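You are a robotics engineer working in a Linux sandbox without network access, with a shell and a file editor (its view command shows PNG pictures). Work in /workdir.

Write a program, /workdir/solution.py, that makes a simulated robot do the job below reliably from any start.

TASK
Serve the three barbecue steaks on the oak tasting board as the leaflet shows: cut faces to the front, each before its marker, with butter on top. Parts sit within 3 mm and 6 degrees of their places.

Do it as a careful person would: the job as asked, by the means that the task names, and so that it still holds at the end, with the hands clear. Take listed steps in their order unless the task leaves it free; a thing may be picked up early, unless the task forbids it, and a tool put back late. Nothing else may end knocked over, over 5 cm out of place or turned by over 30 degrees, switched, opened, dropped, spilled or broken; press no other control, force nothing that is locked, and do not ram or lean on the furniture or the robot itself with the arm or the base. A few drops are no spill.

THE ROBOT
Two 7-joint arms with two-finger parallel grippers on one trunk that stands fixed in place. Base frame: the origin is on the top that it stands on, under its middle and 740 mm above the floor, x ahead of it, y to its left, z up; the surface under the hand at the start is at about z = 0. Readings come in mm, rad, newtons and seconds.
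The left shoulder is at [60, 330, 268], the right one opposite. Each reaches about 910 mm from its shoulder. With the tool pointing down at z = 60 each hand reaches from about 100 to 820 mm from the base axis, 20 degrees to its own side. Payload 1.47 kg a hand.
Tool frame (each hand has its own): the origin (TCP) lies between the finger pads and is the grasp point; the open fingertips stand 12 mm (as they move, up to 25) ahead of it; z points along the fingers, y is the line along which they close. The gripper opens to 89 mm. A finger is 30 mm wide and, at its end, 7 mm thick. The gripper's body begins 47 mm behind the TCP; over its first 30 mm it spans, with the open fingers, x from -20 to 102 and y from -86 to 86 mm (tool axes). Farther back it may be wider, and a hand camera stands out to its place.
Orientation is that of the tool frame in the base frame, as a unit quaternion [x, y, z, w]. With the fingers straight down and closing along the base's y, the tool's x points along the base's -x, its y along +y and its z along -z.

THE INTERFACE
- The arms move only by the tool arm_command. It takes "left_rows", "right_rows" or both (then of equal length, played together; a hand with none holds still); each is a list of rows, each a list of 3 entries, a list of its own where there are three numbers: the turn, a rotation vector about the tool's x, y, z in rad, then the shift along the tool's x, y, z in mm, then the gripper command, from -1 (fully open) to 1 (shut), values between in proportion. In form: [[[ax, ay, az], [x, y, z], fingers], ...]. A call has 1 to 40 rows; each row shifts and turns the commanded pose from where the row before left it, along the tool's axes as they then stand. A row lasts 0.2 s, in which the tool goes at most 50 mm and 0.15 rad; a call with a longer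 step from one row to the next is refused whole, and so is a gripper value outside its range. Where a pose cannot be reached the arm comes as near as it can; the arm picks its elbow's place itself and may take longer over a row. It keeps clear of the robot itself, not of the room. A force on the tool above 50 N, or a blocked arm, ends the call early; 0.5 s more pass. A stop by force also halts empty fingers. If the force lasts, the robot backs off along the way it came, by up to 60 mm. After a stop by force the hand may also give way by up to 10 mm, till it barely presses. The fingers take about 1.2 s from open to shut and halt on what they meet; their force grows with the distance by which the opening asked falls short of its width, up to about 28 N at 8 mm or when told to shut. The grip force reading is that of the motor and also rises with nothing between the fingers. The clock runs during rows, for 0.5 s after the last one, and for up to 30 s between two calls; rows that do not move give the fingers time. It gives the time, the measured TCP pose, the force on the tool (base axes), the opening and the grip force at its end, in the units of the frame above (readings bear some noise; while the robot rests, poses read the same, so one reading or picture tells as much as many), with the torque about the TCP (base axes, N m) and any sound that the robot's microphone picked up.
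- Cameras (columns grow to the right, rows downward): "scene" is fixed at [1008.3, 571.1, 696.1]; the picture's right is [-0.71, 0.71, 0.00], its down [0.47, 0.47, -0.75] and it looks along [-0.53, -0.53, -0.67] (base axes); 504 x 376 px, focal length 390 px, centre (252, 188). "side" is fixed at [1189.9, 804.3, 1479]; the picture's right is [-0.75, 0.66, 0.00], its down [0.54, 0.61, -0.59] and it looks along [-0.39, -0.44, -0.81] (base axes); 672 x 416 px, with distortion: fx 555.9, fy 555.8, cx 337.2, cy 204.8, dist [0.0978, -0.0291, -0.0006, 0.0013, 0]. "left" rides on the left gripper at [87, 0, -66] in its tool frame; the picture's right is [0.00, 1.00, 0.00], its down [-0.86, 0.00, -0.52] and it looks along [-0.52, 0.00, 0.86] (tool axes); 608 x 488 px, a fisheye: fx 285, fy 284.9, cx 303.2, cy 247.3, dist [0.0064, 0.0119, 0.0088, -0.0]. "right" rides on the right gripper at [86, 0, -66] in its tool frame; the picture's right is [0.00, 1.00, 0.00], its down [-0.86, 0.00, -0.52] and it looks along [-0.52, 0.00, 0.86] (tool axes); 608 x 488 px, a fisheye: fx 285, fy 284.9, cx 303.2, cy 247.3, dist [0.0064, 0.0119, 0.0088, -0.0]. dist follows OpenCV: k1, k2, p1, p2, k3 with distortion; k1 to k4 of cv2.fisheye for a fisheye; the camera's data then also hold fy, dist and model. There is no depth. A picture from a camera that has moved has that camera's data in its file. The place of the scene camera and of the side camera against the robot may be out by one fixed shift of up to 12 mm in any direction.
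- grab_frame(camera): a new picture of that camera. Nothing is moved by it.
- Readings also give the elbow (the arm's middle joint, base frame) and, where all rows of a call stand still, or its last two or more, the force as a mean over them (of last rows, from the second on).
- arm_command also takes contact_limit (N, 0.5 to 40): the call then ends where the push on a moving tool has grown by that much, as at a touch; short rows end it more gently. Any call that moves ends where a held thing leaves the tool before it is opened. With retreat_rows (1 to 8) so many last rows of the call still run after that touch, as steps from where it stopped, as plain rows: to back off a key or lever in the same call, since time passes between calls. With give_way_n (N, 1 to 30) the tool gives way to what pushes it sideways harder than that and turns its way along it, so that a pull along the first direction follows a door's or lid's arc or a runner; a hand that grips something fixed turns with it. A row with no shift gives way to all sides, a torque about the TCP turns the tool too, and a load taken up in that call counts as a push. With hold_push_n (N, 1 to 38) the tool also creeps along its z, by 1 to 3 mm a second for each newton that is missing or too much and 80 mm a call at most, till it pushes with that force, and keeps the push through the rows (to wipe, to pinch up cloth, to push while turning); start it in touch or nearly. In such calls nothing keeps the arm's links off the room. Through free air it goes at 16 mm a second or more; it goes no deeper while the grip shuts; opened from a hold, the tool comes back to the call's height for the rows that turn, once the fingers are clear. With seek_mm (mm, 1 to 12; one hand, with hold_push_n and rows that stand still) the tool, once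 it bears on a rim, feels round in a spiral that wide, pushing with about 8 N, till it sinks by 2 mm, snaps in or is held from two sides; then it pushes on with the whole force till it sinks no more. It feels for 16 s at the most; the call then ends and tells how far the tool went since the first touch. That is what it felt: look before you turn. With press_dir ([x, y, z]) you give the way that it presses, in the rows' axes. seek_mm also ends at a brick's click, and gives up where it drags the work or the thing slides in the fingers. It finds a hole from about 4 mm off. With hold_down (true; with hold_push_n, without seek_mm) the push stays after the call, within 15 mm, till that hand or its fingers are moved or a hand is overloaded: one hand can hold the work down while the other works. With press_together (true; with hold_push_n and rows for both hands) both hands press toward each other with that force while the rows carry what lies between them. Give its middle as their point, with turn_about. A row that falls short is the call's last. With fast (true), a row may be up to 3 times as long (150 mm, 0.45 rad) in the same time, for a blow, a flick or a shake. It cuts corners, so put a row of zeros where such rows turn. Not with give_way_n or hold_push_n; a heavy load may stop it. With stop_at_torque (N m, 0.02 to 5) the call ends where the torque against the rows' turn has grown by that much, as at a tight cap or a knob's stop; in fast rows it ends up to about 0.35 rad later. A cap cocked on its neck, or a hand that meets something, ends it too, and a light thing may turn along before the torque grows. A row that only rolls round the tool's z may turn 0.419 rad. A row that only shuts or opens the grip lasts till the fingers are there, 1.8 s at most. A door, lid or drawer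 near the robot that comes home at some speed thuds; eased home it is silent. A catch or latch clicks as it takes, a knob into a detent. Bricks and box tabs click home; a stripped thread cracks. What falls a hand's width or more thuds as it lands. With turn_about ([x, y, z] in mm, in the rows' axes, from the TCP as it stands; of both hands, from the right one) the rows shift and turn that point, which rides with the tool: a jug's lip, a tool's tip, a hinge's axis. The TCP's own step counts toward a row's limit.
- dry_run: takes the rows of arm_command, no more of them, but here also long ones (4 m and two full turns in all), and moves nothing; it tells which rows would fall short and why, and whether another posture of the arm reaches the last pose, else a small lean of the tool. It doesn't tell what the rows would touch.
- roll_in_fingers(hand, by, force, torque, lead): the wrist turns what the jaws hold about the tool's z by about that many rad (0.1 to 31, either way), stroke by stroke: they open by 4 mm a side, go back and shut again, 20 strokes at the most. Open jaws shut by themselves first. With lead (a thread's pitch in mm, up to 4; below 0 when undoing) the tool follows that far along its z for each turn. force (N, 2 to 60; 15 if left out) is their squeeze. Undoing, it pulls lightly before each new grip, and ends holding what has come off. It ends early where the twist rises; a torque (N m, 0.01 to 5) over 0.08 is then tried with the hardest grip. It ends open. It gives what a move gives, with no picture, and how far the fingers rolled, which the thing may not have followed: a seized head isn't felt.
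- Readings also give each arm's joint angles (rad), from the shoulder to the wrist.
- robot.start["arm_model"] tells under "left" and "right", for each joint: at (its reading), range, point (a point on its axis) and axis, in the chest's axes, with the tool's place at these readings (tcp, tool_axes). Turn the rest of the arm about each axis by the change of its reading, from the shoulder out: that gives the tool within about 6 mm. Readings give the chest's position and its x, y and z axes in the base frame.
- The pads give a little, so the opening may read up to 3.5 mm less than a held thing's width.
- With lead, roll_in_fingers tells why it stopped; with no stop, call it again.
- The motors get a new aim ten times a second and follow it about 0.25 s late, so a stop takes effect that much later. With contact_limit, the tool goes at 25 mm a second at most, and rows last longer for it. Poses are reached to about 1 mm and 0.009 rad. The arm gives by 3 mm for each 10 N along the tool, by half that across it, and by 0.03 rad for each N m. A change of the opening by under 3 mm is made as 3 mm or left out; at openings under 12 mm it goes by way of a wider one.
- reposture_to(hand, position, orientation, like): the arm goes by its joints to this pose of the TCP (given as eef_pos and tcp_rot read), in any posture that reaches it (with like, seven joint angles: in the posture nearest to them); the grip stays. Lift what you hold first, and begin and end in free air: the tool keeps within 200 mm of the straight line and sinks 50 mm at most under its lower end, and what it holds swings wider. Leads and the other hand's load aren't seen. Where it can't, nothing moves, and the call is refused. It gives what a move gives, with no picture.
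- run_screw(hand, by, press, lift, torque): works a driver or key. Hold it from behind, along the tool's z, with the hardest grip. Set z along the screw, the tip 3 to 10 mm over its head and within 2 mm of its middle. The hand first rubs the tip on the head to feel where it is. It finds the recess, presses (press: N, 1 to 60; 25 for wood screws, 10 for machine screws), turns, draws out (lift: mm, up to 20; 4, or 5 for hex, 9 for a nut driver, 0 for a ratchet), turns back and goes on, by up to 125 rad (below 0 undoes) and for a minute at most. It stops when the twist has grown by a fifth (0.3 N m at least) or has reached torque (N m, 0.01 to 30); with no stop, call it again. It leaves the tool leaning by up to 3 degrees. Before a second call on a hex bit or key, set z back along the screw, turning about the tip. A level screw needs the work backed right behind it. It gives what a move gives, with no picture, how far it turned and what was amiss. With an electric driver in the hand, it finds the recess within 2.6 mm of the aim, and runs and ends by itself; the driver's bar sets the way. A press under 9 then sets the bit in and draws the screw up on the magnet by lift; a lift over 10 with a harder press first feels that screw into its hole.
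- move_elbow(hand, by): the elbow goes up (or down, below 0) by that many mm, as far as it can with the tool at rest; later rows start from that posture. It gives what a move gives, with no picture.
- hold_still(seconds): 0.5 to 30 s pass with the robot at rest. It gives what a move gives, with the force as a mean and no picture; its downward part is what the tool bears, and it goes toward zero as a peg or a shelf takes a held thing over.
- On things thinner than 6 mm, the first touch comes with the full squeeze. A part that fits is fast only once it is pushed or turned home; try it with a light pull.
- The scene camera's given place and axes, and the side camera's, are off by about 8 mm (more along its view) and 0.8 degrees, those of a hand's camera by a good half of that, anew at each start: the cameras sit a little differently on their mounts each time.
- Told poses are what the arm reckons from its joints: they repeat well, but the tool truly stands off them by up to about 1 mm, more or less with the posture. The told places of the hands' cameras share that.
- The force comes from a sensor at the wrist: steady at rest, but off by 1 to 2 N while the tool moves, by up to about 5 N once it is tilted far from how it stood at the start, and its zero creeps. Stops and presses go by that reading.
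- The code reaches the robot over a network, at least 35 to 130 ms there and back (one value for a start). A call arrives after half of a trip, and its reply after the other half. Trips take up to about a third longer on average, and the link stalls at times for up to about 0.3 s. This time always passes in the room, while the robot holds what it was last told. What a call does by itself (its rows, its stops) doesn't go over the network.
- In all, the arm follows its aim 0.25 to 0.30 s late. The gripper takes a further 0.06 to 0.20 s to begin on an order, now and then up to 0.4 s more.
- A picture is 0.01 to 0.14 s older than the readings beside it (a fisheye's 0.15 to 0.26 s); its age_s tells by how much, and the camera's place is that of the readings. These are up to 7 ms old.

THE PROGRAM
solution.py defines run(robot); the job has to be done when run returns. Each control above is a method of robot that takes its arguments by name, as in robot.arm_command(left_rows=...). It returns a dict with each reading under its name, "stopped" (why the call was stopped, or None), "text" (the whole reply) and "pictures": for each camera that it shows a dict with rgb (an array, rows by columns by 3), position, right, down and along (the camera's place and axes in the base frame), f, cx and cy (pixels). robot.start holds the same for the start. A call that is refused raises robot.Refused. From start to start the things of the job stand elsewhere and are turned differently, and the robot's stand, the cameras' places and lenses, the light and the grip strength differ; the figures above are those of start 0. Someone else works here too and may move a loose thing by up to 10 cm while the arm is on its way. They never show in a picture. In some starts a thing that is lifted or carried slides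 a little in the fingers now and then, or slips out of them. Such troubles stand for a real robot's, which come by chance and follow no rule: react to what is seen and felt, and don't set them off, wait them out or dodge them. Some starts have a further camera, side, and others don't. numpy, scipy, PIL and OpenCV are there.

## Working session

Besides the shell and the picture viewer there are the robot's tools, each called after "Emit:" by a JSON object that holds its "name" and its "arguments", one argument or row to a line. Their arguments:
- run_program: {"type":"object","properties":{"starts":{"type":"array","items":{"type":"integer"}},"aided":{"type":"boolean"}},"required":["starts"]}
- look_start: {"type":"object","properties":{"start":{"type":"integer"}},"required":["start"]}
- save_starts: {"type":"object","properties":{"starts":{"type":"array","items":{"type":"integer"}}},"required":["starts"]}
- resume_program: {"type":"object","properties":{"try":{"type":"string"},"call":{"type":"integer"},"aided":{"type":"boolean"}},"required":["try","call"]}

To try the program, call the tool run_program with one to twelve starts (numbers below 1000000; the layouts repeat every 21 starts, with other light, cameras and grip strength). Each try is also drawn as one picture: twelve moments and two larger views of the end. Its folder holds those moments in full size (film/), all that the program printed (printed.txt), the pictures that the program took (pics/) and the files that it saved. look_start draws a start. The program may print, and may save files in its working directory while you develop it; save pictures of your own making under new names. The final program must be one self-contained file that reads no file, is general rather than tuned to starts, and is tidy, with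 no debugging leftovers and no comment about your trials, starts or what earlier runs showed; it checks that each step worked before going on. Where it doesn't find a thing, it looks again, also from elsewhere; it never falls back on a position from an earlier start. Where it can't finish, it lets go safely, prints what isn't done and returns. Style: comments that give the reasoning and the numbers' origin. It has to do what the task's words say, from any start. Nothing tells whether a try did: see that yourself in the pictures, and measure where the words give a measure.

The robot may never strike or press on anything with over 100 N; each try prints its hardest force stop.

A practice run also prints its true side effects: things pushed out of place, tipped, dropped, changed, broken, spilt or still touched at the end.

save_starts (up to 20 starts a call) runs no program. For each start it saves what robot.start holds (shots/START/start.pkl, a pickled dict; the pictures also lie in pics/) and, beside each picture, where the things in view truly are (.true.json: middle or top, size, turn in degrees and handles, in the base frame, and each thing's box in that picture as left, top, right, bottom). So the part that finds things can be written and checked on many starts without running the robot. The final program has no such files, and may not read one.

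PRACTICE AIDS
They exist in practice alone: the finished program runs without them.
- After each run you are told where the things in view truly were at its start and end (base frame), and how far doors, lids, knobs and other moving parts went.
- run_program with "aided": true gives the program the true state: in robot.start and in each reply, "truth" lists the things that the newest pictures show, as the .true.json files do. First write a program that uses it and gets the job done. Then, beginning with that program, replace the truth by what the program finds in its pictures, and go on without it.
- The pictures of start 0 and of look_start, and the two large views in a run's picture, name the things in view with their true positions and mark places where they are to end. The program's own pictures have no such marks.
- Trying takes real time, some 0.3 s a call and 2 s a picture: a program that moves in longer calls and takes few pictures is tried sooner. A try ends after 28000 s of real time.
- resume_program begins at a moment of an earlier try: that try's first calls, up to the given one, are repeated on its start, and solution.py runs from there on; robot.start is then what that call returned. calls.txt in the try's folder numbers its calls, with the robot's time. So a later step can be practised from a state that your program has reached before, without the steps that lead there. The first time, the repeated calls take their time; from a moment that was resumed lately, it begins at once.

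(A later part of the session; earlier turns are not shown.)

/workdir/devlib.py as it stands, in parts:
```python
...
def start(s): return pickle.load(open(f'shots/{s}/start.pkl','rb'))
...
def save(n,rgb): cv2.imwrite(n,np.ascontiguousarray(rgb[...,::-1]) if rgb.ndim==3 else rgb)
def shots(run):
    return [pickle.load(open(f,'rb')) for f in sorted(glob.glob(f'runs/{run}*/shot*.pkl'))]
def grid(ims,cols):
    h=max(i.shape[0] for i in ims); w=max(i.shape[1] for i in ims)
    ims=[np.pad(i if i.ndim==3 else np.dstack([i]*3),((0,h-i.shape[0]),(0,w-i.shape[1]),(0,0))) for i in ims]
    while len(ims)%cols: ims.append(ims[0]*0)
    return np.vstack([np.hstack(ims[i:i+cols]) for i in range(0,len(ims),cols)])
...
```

```bash
cd /workdir && cat v/truth.txt | head -150; cat kin.py; ls runs; ls runs/006*/ | head -50
```

```text
--- 0 ['left.png', 'right.png', 'scene.png', 'side.png']
   barbecue sauce dip [610.0, -346.0, 25.0] [44.0, 44.0, 32.0] -172.0 0 [9.0, 41.0] 
   cast iron dish [512.0, -320.0, 18.0] [58.0, 92.0, 18.0] 90.0 0 [9.0, 27.0] 
   cast iron dish [512.0, -240.0, 18.0] [58.0, 92.0, 18.0] 90.0 0 [9.0, 27.0] 
   cast iron dish [565.0, -464.0, 15.0] [58.0, 92.0, 18.0] 27.0 7 [0.0, 31.0] 
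   chili flakes dip [625.0, -240.0, 25.0] [44.0, 44.0, 32.0] 90.0 0 [9.0, 41.0] 
   herb butter round [483.0, 254.0, 16.0] [24.0, 24.0, 13.0] 158.0 0 [9.0, 22.0] 
   herb butter round [661.0, 227.0, 16.0] [24.0, 24.0, 13.0] 126.0 0 [9.0, 22.0] 
   herb butter round [690.0, 384.0, 11.0] [24.0, 24.0, 13.0] -109.0 29 [-2.0, 24.0] 
   horseradish dip [658.0, -419.0, 25.0] [44.0, 44.0, 32.0] 63.0 0 [9.0, 41.0] 
   medium marker [415.0, -400.0, 43.0] [46.0, 4.0, 64.0] 90.0 0 [11.0, 75.0] 
   medium steak [550.0, 400.0, 24.0] [44.0, 73.0, 29.0] 90.0 0 [9.0, 38.0] 
   oak tasting board [495.0, 10.0, 11.0] [330.0, 210.0, 22.0] 88.0 0 [0.0, 22.0] 
   rare marker [415.0, -240.0, 43.0] [46.0, 4.0, 64.0] 90.0 0 [11.0, 75.0] 
   rare steak [550.0, 320.0, 24.0] [44.0, 73.0, 29.0] 90.0 0 [9.0, 38.0] 
   well done marker [415.0, -320.0, 43.0] [46.0, 4.0, 64.0] 90.0 0 [11.0, 75.0] 
   well done steak [550.0, 240.0, 24.0] [44.0, 73.0, 29.0] 90.0 0 [9.0, 38.0] 
--- 1 ['left.png', 'right.png', 'scene.png', 'side.png']
   barbecue sauce dip [628.0, -327.0, 25.0] [44.0, 44.0, 32.0] 90.0 0 [9.0, 41.0] 
   cast iron dish [514.0, -248.0, 18.0] [58.0, 92.0, 18.0] 90.0 0 [9.0, 27.0] 
   cast iron dish [515.0, -328.0, 18.0] [58.0, 92.0, 18.0] 90.0 0 [9.0, 27.0] 
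   cast iron dish [517.0, -447.0, 18.0] [58.0, 92.0, 18.0] 161.0 0 [9.0, 27.0] 
   chili flakes dip [627.0, -247.0, 25.0] [44.0, 44.0, 32.0] 90.0 0 [9.0, 41.0] 
   herb butter round [354.0, 398.0, 7.0] [24.0, 24.0, 13.0] 84.0 0 [0.0, 13.0] 
   herb butter round [650.0, 265.0, 16.0] [24.0, 24.0, 13.0] 15.0 0 [9.0, 22.0] 
   herb butter round [659.0, 446.0, 12.0] [24.0, 24.0, 13.0] 98.0 43 [-2.0, 26.0] 
   horseradish dip [682.0, -405.0, 25.0] [44.0, 44.0, 32.0] -25.0 0 [9.0, 41.0] 
   medium marker [418.0, -408.0, 43.0] [46.0, 4.0, 64.0] 90.0 0 [11.0, 75.0] 
   medium steak [550.0, 400.0, 24.0] [44.0, 73.0, 29.0] 90.0 0 [9.0, 38.0] 
   oak tasting board [514.0, 38.0, 11.0] [330.0, 210.0, 22.0] -14.0 0 [0.0, 22.0] 
   rare marker [417.0, -248.0, 43.0] [46.0, 4.0, 64.0] 90.0 0 [11.0, 75.0] 
   rare steak [550.0, 320.0, 24.0] [44.0, 73.0, 29.0] 90.0 0 [9.0, 38.0] 
   well done marker [418.0, -328.0, 43.0] [46.0, 4.0, 64.0] 90.0 0 [11.0, 75.0] 
   well done steak [550.0, 240.0, 24.0] [44.0, 73.0, 29.0] 90.0 0 [9.0, 38.0] 
--- 2 ['left.png', 'right.png', 'scene.png', 'side.png']
   barbecue sauce dip [643.0, -322.0, 25.0] [44.0, 44.0, 32.0] 65.0 0 [9.0, 41.0] 
   cast iron dish [498.0, -438.0, 18.0] [58.0, 92.0, 18.0] -109.0 0 [9.0, 27.0] 
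   cast iron dish [515.0, -322.0, 18.0] [58.0, 92.0, 18.0] 86.0 0 [9.0, 27.0] 
   cast iron dish [521.0, -242.0, 18.0] [58.0, 92.0, 18.0] 86.0 0 [9.0, 27.0] 
   chili flakes dip [634.0, -251.0, 25.0] [44.0, 44.0, 32.0] 86.0 0 [9.0, 41.0] 
   herb butter round [484.0, 231.0, 16.0] [24.0, 24.0, 13.0] -31.0 0 [9.0, 22.0] 
   herb butter round [621.0, 298.0, 16.0] [24.0, 24.0, 13.0] 163.0 0 [9.0, 22.0] 
   herb butter round [692.0, 330.0, 12.0] [24.0, 24.0, 13.0] -46.0 35 [-3.0, 27.0] 
   horseradish dip [692.0, -409.0, 21.0] [44.0, 44.0, 32.0] 180.0 21 [-2.0, 44.0] 
   medium marker [413.0, -395.0, 43.0] [46.0, 4.0, 64.0] 86.0 0 [11.0, 75.0] 
   medium steak [558.0, 408.0, 24.0] [44.0, 73.0, 29.0] 152.0 0 [9.0, 38.0] 
   oak tasting board [476.0, -4.0, 11.0] [330.0, 210.0, 22.0] 92.0 0 [0.0, 22.0] 
   rare marker [424.0, -235.0, 43.0] [46.0, 4.0, 64.0] 86.0 0 [11.0, 75.0] 
   rare steak [555.0, 320.0, 24.0] [44.0, 73.0, 29.0] 93.0 0 [9.0, 38.0] 
   well done marker [419.0, -315.0, 43.0] [46.0, 4.0, 64.0] 86.0 0 [11.0, 75.0] 
   well done steak [560.0, 240.0, 24.0] [44.0, 73.0, 29.0] 93.0 0 [9.0, 38.0] 
--- 3 ['left.png', 'right.png', 'scene.png', 'side.png']
   barbecue sauce dip [625.0, -320.0, 25.0] [44.0, 44.0, 32.0] 90.0 0 [9.0, 41.0] 
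   cast iron dish [512.0, -320.0, 18.0] [58.0, 92.0, 18.0] 90.0 0 [9.0, 27.0] 
   cast iron dish [512.0, -240.0, 18.0] [58.0, 92.0, 18.0] 90.0 0 [9.0, 27.0] 
   cast iron dish [572.0, -407.0, 18.0] [58.0, 92.0, 18.0] 76.0 0 [9.0, 27.0] 
   chili flakes dip [600.0, -248.0, 25.0] [44.0, 44.0, 32.0] 105.0 0 [9.0, 41.0] 
   herb butter round [354.0, 332.0, 7.0] [24.0, 24.0, 13.0] -44.0 0 [0.0, 13.0] 
   herb butter round [673.0, 220.0, 16.0] [24.0, 24.0, 13.0] 119.0 0 [9.0, 22.0] 
   herb butter round [677.0, 357.0, 16.0] [24.0, 24.0, 13.0] 31.0 0 [9.0, 22.0] 
   horseradish dip [675.0, -475.0, 16.0] [44.0, 44.0, 32.0] 70.0 0 [0.0, 32.0] 
   medium marker [415.0, -400.0, 43.0] [46.0, 4.0, 64.0] 90.0 0 [11.0, 75.0] 
   medium steak [559.0, 400.0, 24.0] [44.0, 73.0, 29.0] 92.0 0 [9.0, 38.0] 
   oak tasting board [532.0, -5.0, 11.0] [330.0, 210.0, 22.0] 97.0 0 [0.0, 22.0] 
   rare marker [415.0, -240.0, 43.0] [46.0, 4.0, 64.0] 90.0 0 [11.0, 75.0] 
   rare steak [562.0, 321.0, 24.0] [44.0, 73.0, 29.0] 92.0 0 [9.0, 38.0] 
   well done marker [415.0, -320.0, 43.0] [46.0, 4.0, 64.0] 90.0 0 [11.0, 75.0] 
   well done steak [565.0, 241.0, 24.0] [44.0, 73.0, 29.0] 92.0 0 [9.0, 38.0] 
--- 4 ['left.png', 'right.png', 'scene.png', 'side.png']
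   barbecue sauce dip [625.0, -320.0, 25.0] [44.0, 44.0, 32.0] 90.0 0 [9.0, 41.0] 
   cast iron dish [508.0, -420.0, 18.0] [58.0, 92.0, 18.0] 171.0 0 [9.0, 27.0] 
   cast iron dish [512.0, -320.0, 18.0] [58.0, 92.0, 18.0] 90.0 0 [9.0, 27.0] 
   cast iron dish [512.0, -240.0, 18.0] [58.0, 92.0, 18.0] 90.0 0 [9.0, 27.0] 
   chili flakes dip [625.0, -240.0, 25.0] [44.0, 44.0, 32.0] 90.0 0 [9.0, 41.0] 
   herb butter round [465.0, 393.0, 16.0] [24.0, 24.0, 13.0] -82.0 0 [9.0, 22.0] 
   herb butter round [638.0, 356.0, 16.0] [24.0, 24.0, 13.0] -14.0 0 [9.0, 22.0] 
   herb butter round [671.0, 232.0, 16.0] [24.0, 24.0, 13.0] -19.0 0 [9.0, 22.0] 
   horseradish dip [668.0, -477.0, 16.0] [44.0, 44.0, 32.0] 126.0 0 [0.0, 32.0] 
   medium marker [415.0, -400.0, 43.0] [46.0, 4.0, 64.0] 90.0 0 [11.0, 75.0] 
   medium steak [550.0, 400.0, 24.0] [44.0, 73.0, 29.0] 90.0 0 [9.0, 38.0] 
   oak tasting board [476.0, -13.0, 11.0] [330.0, 210.0, 22.0] 94.0 0 [0.0, 22.0] 
   rare marker [415.0, -240.0, 43.0] [46.0, 4.0, 64.0] 90.0 0 [11.0, 75.0] 
   rare steak [550.0, 320.0, 24.0] [44.0, 73.0, 29.0] 90.0 0 [9.0, 38.0] 
   well done marker [415.0, -320.0, 43.0] [46.0, 4.0, 64.0] 90.0 0 [11.0, 75.0] 
   well done steak [550.0, 240.0, 24.0] [44.0, 73.0, 29.0] 90.0 0 [9.0, 38.0] 
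--- 5 ['left.png', 'right.png', 'scene.png', 'side.png']
   barbecue sauce dip [615.0, -409.0, 25.0] [44.0, 44.0, 32.0] 61.0 0 [9.0, 41.0] 
   cast iron dish [520.0, -340.0, 18.0] [58.0, 92.0, 18.0] 91.0 0 [9.0, 27.0] 
   cast iron dish [521.0, -420.0, 18.0] [58.0, 92.0, 18.0] 91.0 0 [9.0, 27.0] 
   cast iron dish [559.0, -546.0, 17.0] [58.0, 92.0, 18.0] -16.0 9 [0.0, 34.0] 
   chili flakes dip [633.0, -338.0, 25.0] [44.0, 44.0, 32.0] 91.0 0 [9.0, 41.0] 
   herb butter round [660.0, 293.0, 16.0] [24.0, 24.0, 13.0] 159.0 0 [9.0, 22.0] 
   herb butter round [664.0, 142.0, 16.0] [24.0, 24.0, 13.0] 107.0 0 [9.0, 22.0] 
   herb butter round [686.0, 205.0, 12.0] [24.0, 24.0, 13.0] 10.0 43 [-2.0, 26.0] 
   horseradish dip [673.0, -512.0, 25.0] [44.0, 44.0, 32.0] -35.0 0 [9.0, 41.0] 
   medium marker [425.0, -501.0, 43.0] [46.0, 4.0, 64.0] 91.0 0 [11.0, 75.0] 
   medium steak [550.0, 300.0, 24.0] [44.0, 73.0, 29.0] 90.0 0 [9.0, 38.0] 
   oak tasting board [536.0, -90.0, 11.0] [330.0, 210.0, 22.0] 91.0 0 [0.0, 22.0] 
   rare marker [423.0, -341.0, 43.0] [46.0, 4.0, 64.0] 91.0 0 [11.0, 75.0] 
   rare steak [550.0, 220.0, 24.0] [44.0, 73.0, 29.0] 90.0 0 [9.0, 38.0] 
   well done marker [424.0, -421.0, 43.0] [46.0, 4.0, 64.0] 91.0 0 [11.0, 75.0] 
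   well done steak [550.0, 140.0, 24.0] [44.0, 73.0, 29.0] 90.0 0 [9.0, 38.0] 
--- 6 ['left.png', 'right.png', 'scene.png', 'side.png']
   barbecue sauce dip [613.0, -348.0, 25.0] [44.0, 44.0, 32.0] 15.0 0 [9.0, 41.0] 
   cast iron dish [499.0, -478.0, 14.0] [58.0, 92.0, 18.0] 141.0 6 [0.0, 29.0] 
   cast iron dish [512.0, -320.0, 18.0] [58.0, 92.0, 18.0] 90.0 0 [9.0, 27.0] 
   cast iron dish [512.0, -240.0, 18.0] [58.0, 92.0, 18.0] 90.0 0 [9.0, 27.0] 
   chili flakes dip [625.0, -240.0, 25.0] [44.0, 44.0, 32.0] 90.0 0 [9.0, 41.0] 
   herb butter round [590.0, 249.0, 16.0] [24.0, 24.0, 13.0] -141.0 0 [9.0, 22.0] 
   herb butter round [635.0, 372.0, 16.0] [24.0, 24.0, 13.0] 118.0 0 [9.0, 22.0] 
   herb butter round [673.0, 185.0, 12.0] [24.0, 24.0, 13.0] 2.0 91 [-5.0, 29.0] 
   horseradish dip [658.0, -410.0, 25.0] [44.0, 44.0, 32.0] -2.0 0 [9.0, 41.0] 
   medium marker [415.0, -400.0, 43.0] [46.0, 4.0, 64.0] 90.0 0 [11.0, 75.0] 
   medium steak [550.0, 400.0, 24.0] [44.0, 73.0, 29.0] 90.0 0 [9.0, 38.0] 
   oak tasting board [536.0, -14.0, 11.0] [330.0, 210.0, 22.0] 90.0 0 [0.0, 22.0] 
   rare marker [415.0, -240.0, 43.0] [46.0, 4.0, 64.0] 90.0 0 [11.0, 75.0] 
   rare steak [550.0, 320.0, 24.0] [44.0, 73.0, 29.0] 90.0 0 [9.0, 38.0] 
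   well done marker [415.0, -320.0, 43.0] [46.0, 4.0, 64.0] 90.0 0 [11.0, 75.0] 
   well done steak [523.0, 240.0, 24.0] [44.0, 73.0, 29.0] 9.0 0 [9.0, 38.0] 
--- 7 ['left.png', 'right.png', 'scene.png', 'side.png']
   barbecue sauce dip [605.0, -345.0, 25.0] [44.0, 44.0, 32.0] 98.0 0 [9.0, 41.0] 
   cast iron dish [513.0, -329.0, 18.0] [58.0, 92.0, 18.0] 90.0 0 [9.0, 27.0] 
   cast iron dish [513.0, -249.0, 18.0] [58.0, 92.0, 18.0] 90.0 0 [9.0, 27.0] 
   cast iron dish [531.0, -419.0, 18.0] [58.0, 92.0, 18.0] 1.0 0 [9.0, 27.0] 
   chili flakes dip [635.0, -275.0, 25.0] [44.0, 44.0, 32.0] 13.0 0 [9.0, 41.0] 
   herb butter round [511.0, 401.0, 16.0] [24.0, 24.0, 13.0] 28.0 0 [9.0, 22.0] 
   herb butter round [646.0, 192.0, 16.0] [24.0, 24.0, 13.0] -133.0 0 [9.0, 22.0] 
   herb butter round [683.0, 279.0, 16.0] [24.0, 24.0, 13.0] -130.0 0 [9.0, 22.0] 
   horseradish dip [697.0, -395.0, 21.0] [44.0, 44.0, 32.0] -32.0 19 [-5.0, 46.0] 
   medium marker [416.0, -410.0, 43.0] [46.0, 4.0, 64.0] 90.0 0 [11.0, 75.0] 
   medium steak [588.0, 402.0, 24.0] [44.0, 73.0, 29.0] -52.0 0 [9.0, 38.0] 
   oak tasting board [505.0, -9.0, 11.0] [330.0, 210.0, 22.0] 16.0 0 [0.0, 22.0] 
   rare marker [416.0, -250.0, 43.0] [46.0, 4.0, 64.0] 90.0 0 [11.0, 75.0] 
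   rare steak [575.0, 309.0, 24.0] [44.0, 73.0, 29.0] 90.0 0 [9.0, 38.0] 
   well done marker [416.0, -330.0, 43.0] [46.0, 4.0, 64.0] 90.0 0 [11.0, 75.0] 
   well done steak [575.0, 229.0, 24.0] [44.0, 73.0, 29.0] 90.0 0 [9.0, 38.0] 
--- 8 ['left.png', 'right.png', 'scene.png', 'side.png']
   barbecue sauce dip [625.0, -320.0, 25.0] [44.0, 44.0, 32.0] 90.0 0 [9.0, 41.0] 
   cast iron dish [500.0, -454.0, 16.0] [58.0, 92.0, 18.0] -5.0 9 [0.0, 32.0] 
   cast iron dish [512.0, -320.0, 18.0] [58.0, 92.0, 18.0] 90.0 0 [9.0, 27.0] 
   cast iron dish [512.0, -240.0, 18.0] [58.0, 92.0, 18.0] 90.0 0 [9.0, 27.0] 
   chili flakes dip [625.0, -240.0, 25.0] [44.0, 44.0, 32.0] 90.0 0 [9.0, 41.0] 
   herb butter round [649.0, 192.0, 11.0] [24.0, 24.0, 13.0] 7.0 33 [-2.0, 24.0] 
   herb butter round [649.0, 384.0, 16.0] [24.0, 24.0, 13.0] -41.0 0 [9.0, 22.0] 
   herb butter round [688.0, 332.0, 12.0] [24.0, 24.0, 13.0] -49.0 35 [-3.0, 27.0] 
   horseradish dip [581.0, -399.0, 25.0] [44.0, 44.0, 32.0] -26.0 0 [9.0, 41.0] 
   medium marker [415.0, -400.0, 43.0] [46.0, 4.0, 64.0] 90.0 0 [11.0, 75.0] 
   medium steak [550.0, 400.0, 24.0] [44.0, 73.0, 29.0] 90.0 0 [9.0, 38.0] 
   oak tasting board [488.0, 0.0, 11.0] [330.0, 210.0, 22.0] 92.0 0 [0.0, 22.0] 
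   rare marker [415.0, -240.0, 43.0] [46.0, 4.0, 64.0] 90.0 0 [11.0, 75.0] 
from devlib import *
def fk_model(m,q):
    R=np.eye(3);t=np.zeros(3)
    for a,p,x,qq in zip(m['at'],m['point'],m['axis'],q):
        x=np.array(x)/np.linalg.norm(x); Q=Rot.from_rotvec(x*(qq-a)).as_matrix(); p=np.array(p)
        t=t+R@(p-Q@p); R=R@Q
    return R@m['tcp']+t+[0,0,268],R@np.array(m['tool_axes']).T
003_start0
004_start0
005_start0
006_start0
007_start21
calls.txt
film
film.png
log.txt
pics
printed.txt
shot000.pkl
shot001.pkl
shot002.pkl
shot003.pkl
shot004.pkl
shot005.pkl
shot006.pkl
shot007.pkl
shot008.pkl
shot009.pkl
shot010.pkl
shot011.pkl
shot012.pkl
shot013.pkl
shot014.pkl
shot015.pkl
shot016.pkl
shot017.pkl
shot018.pkl
shot019.pkl
shot020.pkl
shot021.pkl
shot022.pkl
shot023.pkl
shot024.pkl
shot025.pkl
shot026.pkl
shot027.pkl
shot028.pkl
shot029.pkl
shot030.pkl
shot031.pkl
solution.py
```

View /workdir/start0/pics/000_side.png

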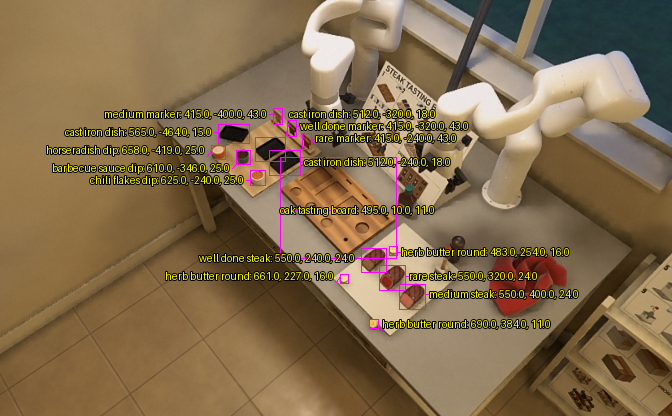

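View /workdir/start0/pics/000_scene.png

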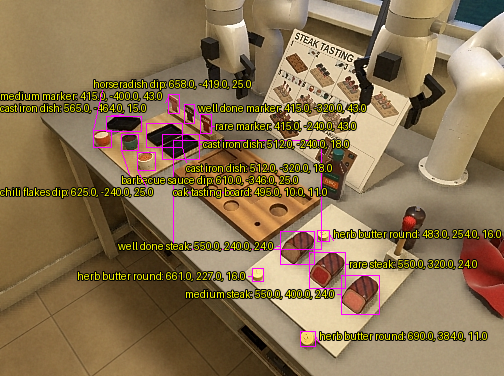

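```bash
cd /workdir && cat cal1.py cal2.py; python3 -c "
from devlib import *
S=shots('005')
save('v/c2_a.png',grid([S[i]['rgb'] for i in (0,10,12,24,28,19)],3))
s=start(0); print(s.keys()); print(s['arm_model'])
"
```

```text
from devlib import *
from scipy.optimize import least_squares
from scipy.ndimage import gaussian_filter1d
np.set_printoptions(precision=2,suppress=True,linewidth=200)
def rect(cx,cy,w,h,step=3,m=1.2):
    P=[];N=[]
    for n,L,d in (((1,0),h,w),((-1,0),h,w),((0,1),w,h),((0,-1),w,h)):
        n=np.array(n,float);t=np.array([-n[1],n[0]]);k=max(1,int((L-2*m)/step))
        s=((np.arange(k)+.5)/k-.5)*(L-2*m)
        P+=list(np.array([cx,cy])+n*d/2+s[:,None]*t);N+=[n]*k
    return np.array(P),np.array(N)
def circ(cx,cy,d,k):
    a=np.arange(k)*2*np.pi/k;N=np.c_[np.cos(a),np.sin(a)];return np.array([cx,cy])+N*d/2,N
names='x0 pitch dy dw dl sy sw st cy cd bx by bw bl my md hy hd'.split()
g0=np.array([-122,80,12,59.2,93.2,86,25.2,5.2,-74,37.6,124,72,57.2,33.2,0,43.6,-68,13.4])
def board(g,frozen={}):
    x0,pi,dy,dw,dl,sy,sw,st,cy,cd,bx,by,bw,bl,my,md,hy,hd=g
    L=[rect(0,0,330,210,6)]
    def R(cx,cy,w,h,w0,h0):
        P,N=rect(0,0,w0,h0);return P*[w/w0,h/h0]+[cx,cy],N
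    for i in range(3): L+=[R(x0+pi*i,dy,dw,dl,59,93),R(x0+pi*i,sy,sw,st,25,5),circ(x0+pi*i,cy,cd,36)]
    L+=[R(bx,by,bw,bl,57,33),circ(bx,my,md,40),circ(bx,hy,hd,14)]
    P=np.vstack([l[0] for l in L]);N=np.vstack([l[1] for l in L]);out=np.arange(len(P))<len(L[0][0])
    return np.c_[P,np.full(len(P),22.)],np.c_[N,np.zeros(len(P))],out
def T(v):
    M=np.eye(4);M[:3,:3]=Rot.from_rotvec(v[3:]).as_matrix();M[:3,3]=v[:3];return M
def campose(p):
    M=np.eye(4);M[:3,:3]=Rot.from_matrix(np.array([p['right'],p['down'],p['along']]).T).as_matrix();M[:3,3]=p['position'];return M
def withpose(p,M):
    q=dict(p);q['position']=M[:3,3];q['right'],q['down'],q['along']=M[:3,:3].T;return q
def app(M,P): return P@M[:3,:3].T+M[:3,3]
def search(p,X,Nw,out,reach):
    uv=proj(p,X);tg=proj(p,X+np.cross([0,0,1],Nw)*.5)-uv;tg/=np.linalg.norm(tg,axis=1)[:,None]
    n=np.c_[tg[:,1],-tg[:,0]];n*=np.sign(((proj(p,X+Nw*.5)-uv)*n).sum(1))[:,None]
    t=np.arange(-reach-2,reach+2.01,.5)
    pr=0
    for o in(-1.5,0,1.5):
        m=(uv[:,None]+t[:,None]*n[:,None]+o*tg[:,None]).astype(np.float32)
        pr=pr+cv2.remap(p['f32'],m[...,0],m[...,1],cv2.INTER_CUBIC)/3
    d=gaussian_filter1d(pr,1.2,axis=1,order=1)*2
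    side=((p['position']-X)*Nw).sum(1)>0
    sc=np.where(out[:,None],np.where(side[:,None],-d.mean(2),-(d[...,0]-d[...,2])*.7),d.mean(2))
    w=sc*np.exp(-.5*(t/reach)**2);w[:,:3]=-9;w[:,-3:]=-9
    i=w.argmax(1);r=np.arange(len(i));a,b,c=sc[r,i-1],sc[r,i],sc[r,i+1]
    off=t[i]+.5*np.clip(.5*(a-c)/np.minimum(a-2*b+c,-1e-6),-1,1)
    ok=(b>3)&(np.hypot(uv[:,0]-303,uv[:,1]-247)<300)&(uv[:,1]>5)&(uv[:,1]<285)&(uv[:,0]>5)&(uv[:,0]<602)
    return uv+off[:,None]*n,n,ok*np.minimum(b/10,1)
if __name__=='__main__':
    S=shots('005');B=T([495,10,0,0,0,np.radians(88)]);ids=list(range(9))+list(range(17,23))
    V=[S[i] for i in ids]
    for p in V: p['f32']=p['rgb'].astype(np.float32)
    x=np.zeros((len(V),6));g=g0.copy();k=np.zeros(8)
    def cam(j,x,k):
        q=withpose(V[j],campose(V[j])@T(x));kk=k[:4] if V[j]['cam']=='right' else k[4:]
        q['f']=q['f']+kk[0];q['fy']=q['fy']+kk[0];q['cx']=q['cx']+kk[1];q['cy']=q['cy']+kk[2];q['dist']=q['dist']+[kk[3]*.01,0,0,0];return q
    for it,reach in enumerate((12,8,5,3,2,2,2,2)):
        P,N,out=board(g);M=[search(cam(j,x[j],k),app(B,P),N@B[:3,:3].T,out,reach) for j in range(len(V))]
        def res(j,xj,g,k): return ((proj(cam(j,xj,k),app(B,board(g)[0]))-M[j][0])*M[j][1]).sum(1)*M[j][2]
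        if it<6:
            for j in range(len(V)): x[j]=least_squares(lambda v:res(j,v,g,k),x[j],loss='cauchy',f_scale=reach/6,x_scale=[1,1,1,.005,.005,.005]).x
        else:
            n=len(V)*6
            from scipy.sparse import lil_matrix
            sp=lil_matrix((len(V)*len(P),n+len(g)+8));
            for j in range(len(V)): sp[j*len(P):(j+1)*len(P),j*6:j*6+6]=1
            sp[:,n:]=1
            f=lambda v:np.concatenate([res(j,v[j*6:j*6+6],v[n:-8],v[-8:]*(it==7)) for j in range(len(V))])
            v=least_squares(f,np.r_[x.ravel(),g,k],loss='cauchy',f_scale=.3,jac_sparsity=sp,x_scale='jac',max_nfev=30).x
            x=v[:n].reshape(-1,6);g=v[n:-8];k=v[-8:]
            print(dict(zip(names,g.round(2).tolist())),k)
            if it==6:
              pickle.dump((ids,x.copy()),open('v/cal1.pkl','wb'))
              for j in range(len(V)):
                r=res(j,x[j],g,k);w=M[j][2]>.5
                print(ids[j],x[j,:3],np.degrees(x[j,3:]),'mad',np.median(abs(r[w])).round(2),w.sum())
from cal1 import *
S=shots('005');ids,x=pickle.load(open('v/cal1.pkl','rb'))
def tcp(p):
    M=np.eye(4);h=p['cam'];M[:3,:3]=Rot.from_quat(p['state'][h+'_tcp_rot']).as_matrix();M[:3,3]=p['state'][h+'_eef_pos'];return M
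def log(M): return np.r_[M[:3,3],Rot.from_matrix(M[:3,:3]).as_rotvec()]
C0=np.eye(4);C0[:3,:3]=Rot.from_matrix(np.array([[0,1,0],[-.8556,0,-.5176],[-.5176,0,.8556]]).T).as_matrix();C0[:3,3]=[86.6,0,-66]
O=T([495,10,22,0,0,0])
for h in('right','left'):
  J=[j for j,i in enumerate(ids) if S[i]['cam']==h]
  true=[campose(S[ids[j]])@T(x[j]) for j in J]
  for name,told in(('cam',[campose(S[ids[j]]) for j in J]),('tcp',[tcp(S[ids[j]])@C0 for j in J])):
    def f(v):
        R=[]
        for a,b in zip(told,true):
            P=O@T(v[6:])@np.linalg.inv(O)@a@T(v[:6]);E=P@np.linalg.inv(b)
            q=b[:3,3].copy();q[2]=22
            R.append(np.r_[app(E,q)-q,Rot.from_matrix(E[:3,:3]).as_rotvec()*150])
        return np.array(R)
    v=least_squares(lambda v:f(v).ravel(),np.zeros(12)).x
    print(h,name,'mount',v[:3],np.degrees(v[3:6]),'base',v[6:9],np.degrees(v[9:]),'rms',f(v).std(0))
    print(f(v).T)
out={}
for h in('right','left'):
    J=[j for j,i in enumerate(ids) if S[i]['cam']==h]
    true=[campose(S[ids[j]])@T(x[j]) for j in J]; told=[tcp(S[ids[j]])@C0 for j in J]
    def g(v): return np.r_[f(v).ravel(),v[8]]
    v=least_squares(g,np.zeros(12)).x; out[h]=(O@T(v[6:])@np.linalg.inv(O),C0@T(v[:6])); print(out[h][1][:3,3])
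pickle.dump(out,open('v/mount0.pkl','wb'))
dict_keys(['stopped', 'text', 'time_s', 'left_eef_pos', 'left_tcp_rot', 'left_wrist_force', 'left_moment', 'left_opening', 'left_finger_force', 'left_joint angles', 'left_elbow', 'right_eef_pos', 'right_tcp_rot', 'right_wrist_force', 'right_moment', 'right_opening', 'right_finger_force', 'right_joint angles', 'right_elbow', 'chest position', 'chest axes', 'pictures', 'arm_model'])
{'left': {'at': [0.86499, -0.66392, -0.51644, 2.33543, -0.31364, 1.41075, -2.64522], 'range': [[-3.05433, 3.05433], [-2.02458, 2.05949], [-3.05433, 3.05433], [-0.05236, 3.15905], [-3.05433, 3.05433], [-1.65806, 3.10669], [-3.05433, 3.05433]], 'point': [[60.0, 330.0, 0.0], [60.0, 330.0, 0.0], [-57.1, 467.4, 230.8], [-14.0, 456.9, 258.9], [305.1, 311.4, 277.4], [305.1, 311.4, 277.4], [372.0, 275.3, 180.4]], 'axis': [[0.0, 0.0, -1.0], [0.7611, 0.6486, 0.0], [0.3996, -0.469, -0.7876], [0.4095, 0.86, -0.3043], [-0.8685, 0.4697, 0.1586], [0.4758, 0.8796, 0.0004], [-0.0008, 0.0, 1.0]], 'slides': [False, False, False, False, False, False, False], 'tcp': [372.1, 275.3, 30.7], 'tool_axes': [[-1.0, -0.0005, -0.0008], [-0.0005, 1.0, 0.0], [0.0008, 0.0, -1.0]]}, 'right': {'at': [0.45536, -0.02443, 0.10001, 2.0169, 0.00332, 1.14895, -2.58605], 'range': [[-3.05433, 3.05433], [-2.02458, 2.05949], [-3.05433, 3.05433], [-0.05236, 3.15905], [-3.05433, 3.05433], [-1.65806, 3.10669], [-3.05433, 3.05433]], 'point': [[60.0, -330.0, 0.0], [60.0, -330.0, 0.0], [53.6, -333.1, 292.9], [98.2, -305.5, 294.2], [390.8, -124.1, 224.7], [390.8, -124.1, 224.7], [455.4, -84.1, 127.7]], 'axis': [[0.0, 0.0, 1.0], [-0.4398, 0.8981, 0.0], [-0.0219, -0.0107, 0.9997], [-0.5272, 0.8497, -0.0024], [0.7758, 0.4802, -0.4094], [-0.5261, 0.8504, 0.0006], [-0.0002, 0.0005, -1.0]], 'slides': [False,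 False, False, False, False, False, False], 'tcp': [455.3, -84.0, -22.1], 'tool_axes': [[-1.0, 0.0016, 0.0002], [0.0016, 1.0, 0.0005], [-0.0002, 0.0005, -1.0]]}}
```

View /workdir/v/c2_a.png

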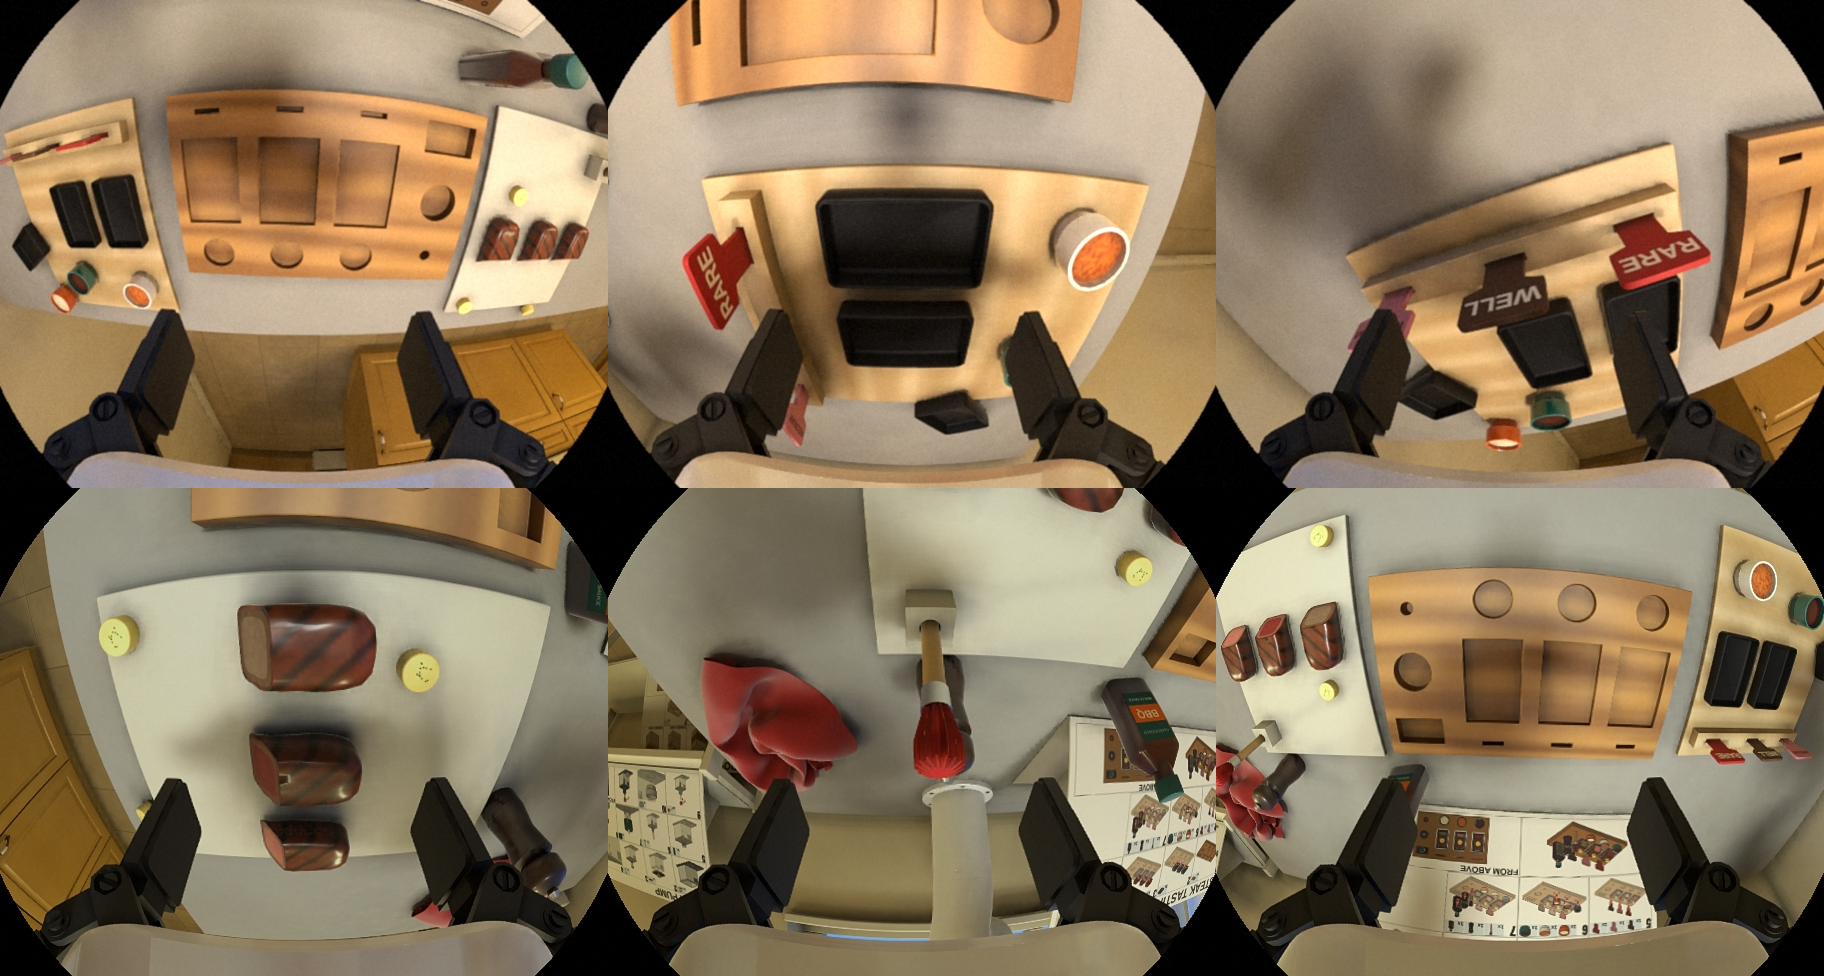

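```bash
cd /workdir && head -c 1500 runs/006*/calls.txt; echo; ls runs/006*/pics | head; cat runs/006*/pics/$(ls runs/006*/pics | grep json | head -1); python3 -c "
from devlib import *
for s in range(21):
    S=start(s); print(s,[ (S[h+'_eef_pos'],np.round(S[h+'_tcp_rot'],2).tolist(),S[h+'_joint angles'][2]) for h in('left','right')], list(S['pictures']), np.round(S['pictures']['scene']['position']), round(S['pictures']['left']['f']))
save('v/c2_scenes.png',grid([start(s)['pictures']['scene']['rgb'] for s in (1,2,5,7,9,10,12,13,15,16,19,20)],4))
"
```

```text
1 2.2 s arm_command
2 5.4 s arm_command
3 8.7 s arm_command
4 11.9 s arm_command
5 14.3 s arm_command
6 15.7 s arm_command
7 17.1 s arm_command
8 18.7 s arm_command
9 19.7 s hold_still
10 19.8 s grab_frame
11 21.6 s arm_command
12 22.8 s arm_command
13 23.9 s hold_still
14 24.9 s arm_command
15 25.9 s hold_still
16 27.5 s arm_command
17 28.5 s hold_still
18 29.6 s arm_command
19 30.6 s hold_still
20 32.4 s arm_command
21 34.0 s hold_still
22 34.0 s grab_frame
23 36.2 s arm_command
24 39.4 s arm_command
25 40.8 s arm_command
26 41.8 s hold_still
27 41.9 s grab_frame
28 45.1 s arm_command
29 46.2 s hold_still
30 46.2 s grab_frame
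31 47.6 s arm_command
32 50.8 s arm_command
33 54.0 s arm_command
34 56.0 s arm_command
35 59.6 s arm_command
36 61.0 s arm_command
37 62.8 s arm_command
38 64.0 s arm_command
39 65.4 s arm_command
40 67.0 s arm_command
41 68.1 s hold_still
42 68.1 s grab_frame
43 70.0 s arm_command
44 71.4 s arm_command
45 72.4 s hold_still
46 73.4 s arm_command
47 74.5 s hold_still
48 75.9 s arm_command
49 76.9 s hold_still
50 77.9 s arm_command
51 79.0 s hold_still
52 80.8 s arm_command
53 82.3 s hold_still
54 82.4 s grab_frame
55 84.4 s arm_command
56 87.6 s arm_command
57 89.1 s arm_command
58 90.2 s hold_still
59 90.2 s grab_frame
60 93.4 s arm_command
61 94.5 s hold_still
62 94.5 s grab_frame
63 96.8 s arm_command
64 100.0 s arm_command
65 103.2 s arm_command
66 105.3 s arm_command
67 109.0 s arm_command
68 110.3 s arm_command
69 112.2 s arm_command
70 113.8 s a
000_left.json
000_left.png
000_right.json
000_right.png
000_scene.json
000_scene.png
000_side.json
000_side.png
013_right.json
013_right.png
{"position": [284.4, 275.7, 364.7], "right": [0.0006, 1.0, 0.0], "down": [0.8544, -0.0005, 0.5195], "along": [0.5195, -0.0003, -0.8544], "f": 285.0, "cx": 303.2, "cy": 247.3, "fy": 284.9, "dist": [0.0064, 0.0119, 0.0088, -0.0], "model": "fisheye", "age_s": 0.208}0 [([372.4, 275.3, 298.8], [0.0, 1.0, 0.0, 0.0], -0.517), ([455.2, -84.2, 246.0], [0.0, 1.0, 0.0, 0.0], 0.099)] ['scene', 'right', 'left', 'side'] [1008.  571.  696.] 285
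1 [([396.5, 238.6, 294.1], [0.0, 1.0, 0.0, 0.0], -0.648), ([665.4, -330.4, 216.3], [0.0, 1.0, 0.0, -0.0], 0.613)] ['scene', 'right', 'left', 'side'] [683. 634. 866.] 285
2 [([401.9, 230.0, 298.5], [0.0, 1.0, 0.0, 0.0], -0.487), ([450.5, -106.6, 250.6], [0.0, 1.0, 0.0, 0.0], -0.005)] ['scene', 'right', 'left', 'side'] [879. 604. 793.] 285
3 [([422.7, 326.4, 246.2], [0.0, 1.0, 0.0, 0.0], 0.855), ([386.5, -61.9, 294.2], [0.0, 1.0, 0.0, 0.0], 0.031)] ['scene', 'right', 'left', 'side'] [1124.  691. 1109.] 285
4 [([407.3, 219.8, 309.6], [0.0, 1.0, 0.0, 0.0], -0.536), ([452.9, -95.1, 265.9], [0.0, 1.0, 0.0, 0.0], 0.073)] ['scene', 'right', 'left', 'side'] [1155.  509.  764.] 285
5 [([357.1, 160.6, 345.8], [0.0, 1.0, 0.0, 0.0], -0.415), ([365.3, -141.4, 330.2], [0.0, 1.0, 0.0, 0.0], -0.403)] ['scene', 'right', 'left', 'side'] [1068. -623.  892.] 285
6 [([412.6, 209.5, 247.0], [0.0, 1.0, 0.0, 0.0], -0.286), ([448.1, -114.6, 241.3], [0.0, 1.0, 0.0, 0.0], 0.002)] ['scene', 'right', 'left', 'side'] [ 855. -526.  930.] 285
7 [([385.8, 255.4, 288.6], [0.0, 1.0, 0.0, 0.0], -0.311), ([372.1, -120.8, 303.5], [-0.0, 1.0, 0.0, 0.0], -0.311)] ['scene', 'right', 'left', 'side'] [906. 696. 674.] 285
8 [([363.4, 286.6, 256.3], [0.0, 1.0, 0.0, 0.0], -0.733), ([665.0, -330.1, 215.7], [-0.0, 1.0, -0.0, 0.0], 0.965)] ['scene', 'right', 'left', 'side'] [850. 526. 925.] 285
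9 [([429.3, 323.3, 262.8], [0.0, 1.0, 0.0, 0.0], -0.75), ([382.0, -89.2, 301.1], [0.0, 1.0, 0.0, 0.0], -0.115)] ['scene', 'right', 'left', 'side'] [994. 541. 740.] 285
10 [([398.4, 235.1, 294.5], [0.0, 1.0, 0.0, 0.0], -0.562), ([665.4, -329.9, 179.0], [0.0, 1.0, 0.0, 0.0], 1.098)] ['scene', 'right', 'left', 'side'] [801. 471. 917.] 285
11 [([450.9, 242.2, 246.4], [0.0, 1.0, -0.0, 0.0], -0.401), ([387.2, -58.7, 291.6], [0.0, 1.0, 0.0, 0.0], 0.07)] ['scene', 'right', 'left', 'side'] [992. 449. 867.] 285
12 [([399.0, 234.4, 271.1], [0.0, 1.0, 0.0, 0.0], -0.305), ([380.3, -92.3, 288.7], [0.0, 1.0, 0.0, 0.0], -0.188)] ['scene', 'right', 'left', 'side'] [1189. 1130. 1230.] 285
13 [([389.1, 250.3, 309.4], [0.0, 1.0, 0.0, 0.0], -0.529), ([664.8, -329.6, 215.8], [-0.0, 1.0, 0.0, -0.0], -0.942)] ['scene', 'right', 'left', 'side'] [847. 540. 874.] 285
14 [([391.7, 343.7, 321.8], [0.0, 1.0, -0.0, 0.0], -0.733), ([389.1, -44.6, 281.3], [0.0, 1.0, 0.0, 0.0], 0.061)] ['scene', 'right', 'left', 'side'] [917. 719. 746.] 285
15 [([423.0, 293.1, 276.4], [0.0, 1.0, 0.0, 0.0], -0.55), ([496.3, -91.2, 259.7], [0.0, 1.0, 0.0, 0.0], 0.258)] ['scene', 'right', 'left', 'side'] [1165. -616.  664.] 285
16 [([349.3, 177.1, 326.7], [0.0, 1.0, 0.0, 0.0], -0.438), ([437.9, -149.1, 294.2], [0.0, 1.0, -0.0, 0.0], -0.464)] ['scene', 'right', 'left', 'side'] [980. 596. 723.] 285
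17 [([369.3, 278.9, 350.7], [-0.0, 1.0, 0.0, 0.0], -0.565), ([555.7, -59.8, 261.3], [0.0, 1.0, 0.0, 0.0], 0.616)] ['scene', 'right', 'left', 'side'] [1147.  436.  711.] 285
18 [([373.0, 273.3, 297.1], [0.0, 1.0, 0.0, 0.0], -0.464), ([388.2, -55.4, 294.2], [0.0, 1.0, 0.0, 0.0], 0.07)] ['scene', 'right', 'left', 'side'] [1020. -598.  823.] 285
19 [([373.4, 273.1, 350.7], [-0.0, 1.0, 0.0, -0.0], -0.609), ([375.7, -113.2, 319.7], [0.0, 1.0, 0.0, 0.0], -0.194)] ['scene', 'right', 'left', 'side'] [1179.  686. 1054.] 285
20 [([408.0, 218.3, 294.5], [0.0, 1.0, 0.0, 0.0], -0.483), ([382.9, -82.1, 284.3], [-0.0, 1.0, 0.0, 0.0], -0.105)] ['scene', 'right', 'left', 'side'] [1004.  547.  732.] 285
```

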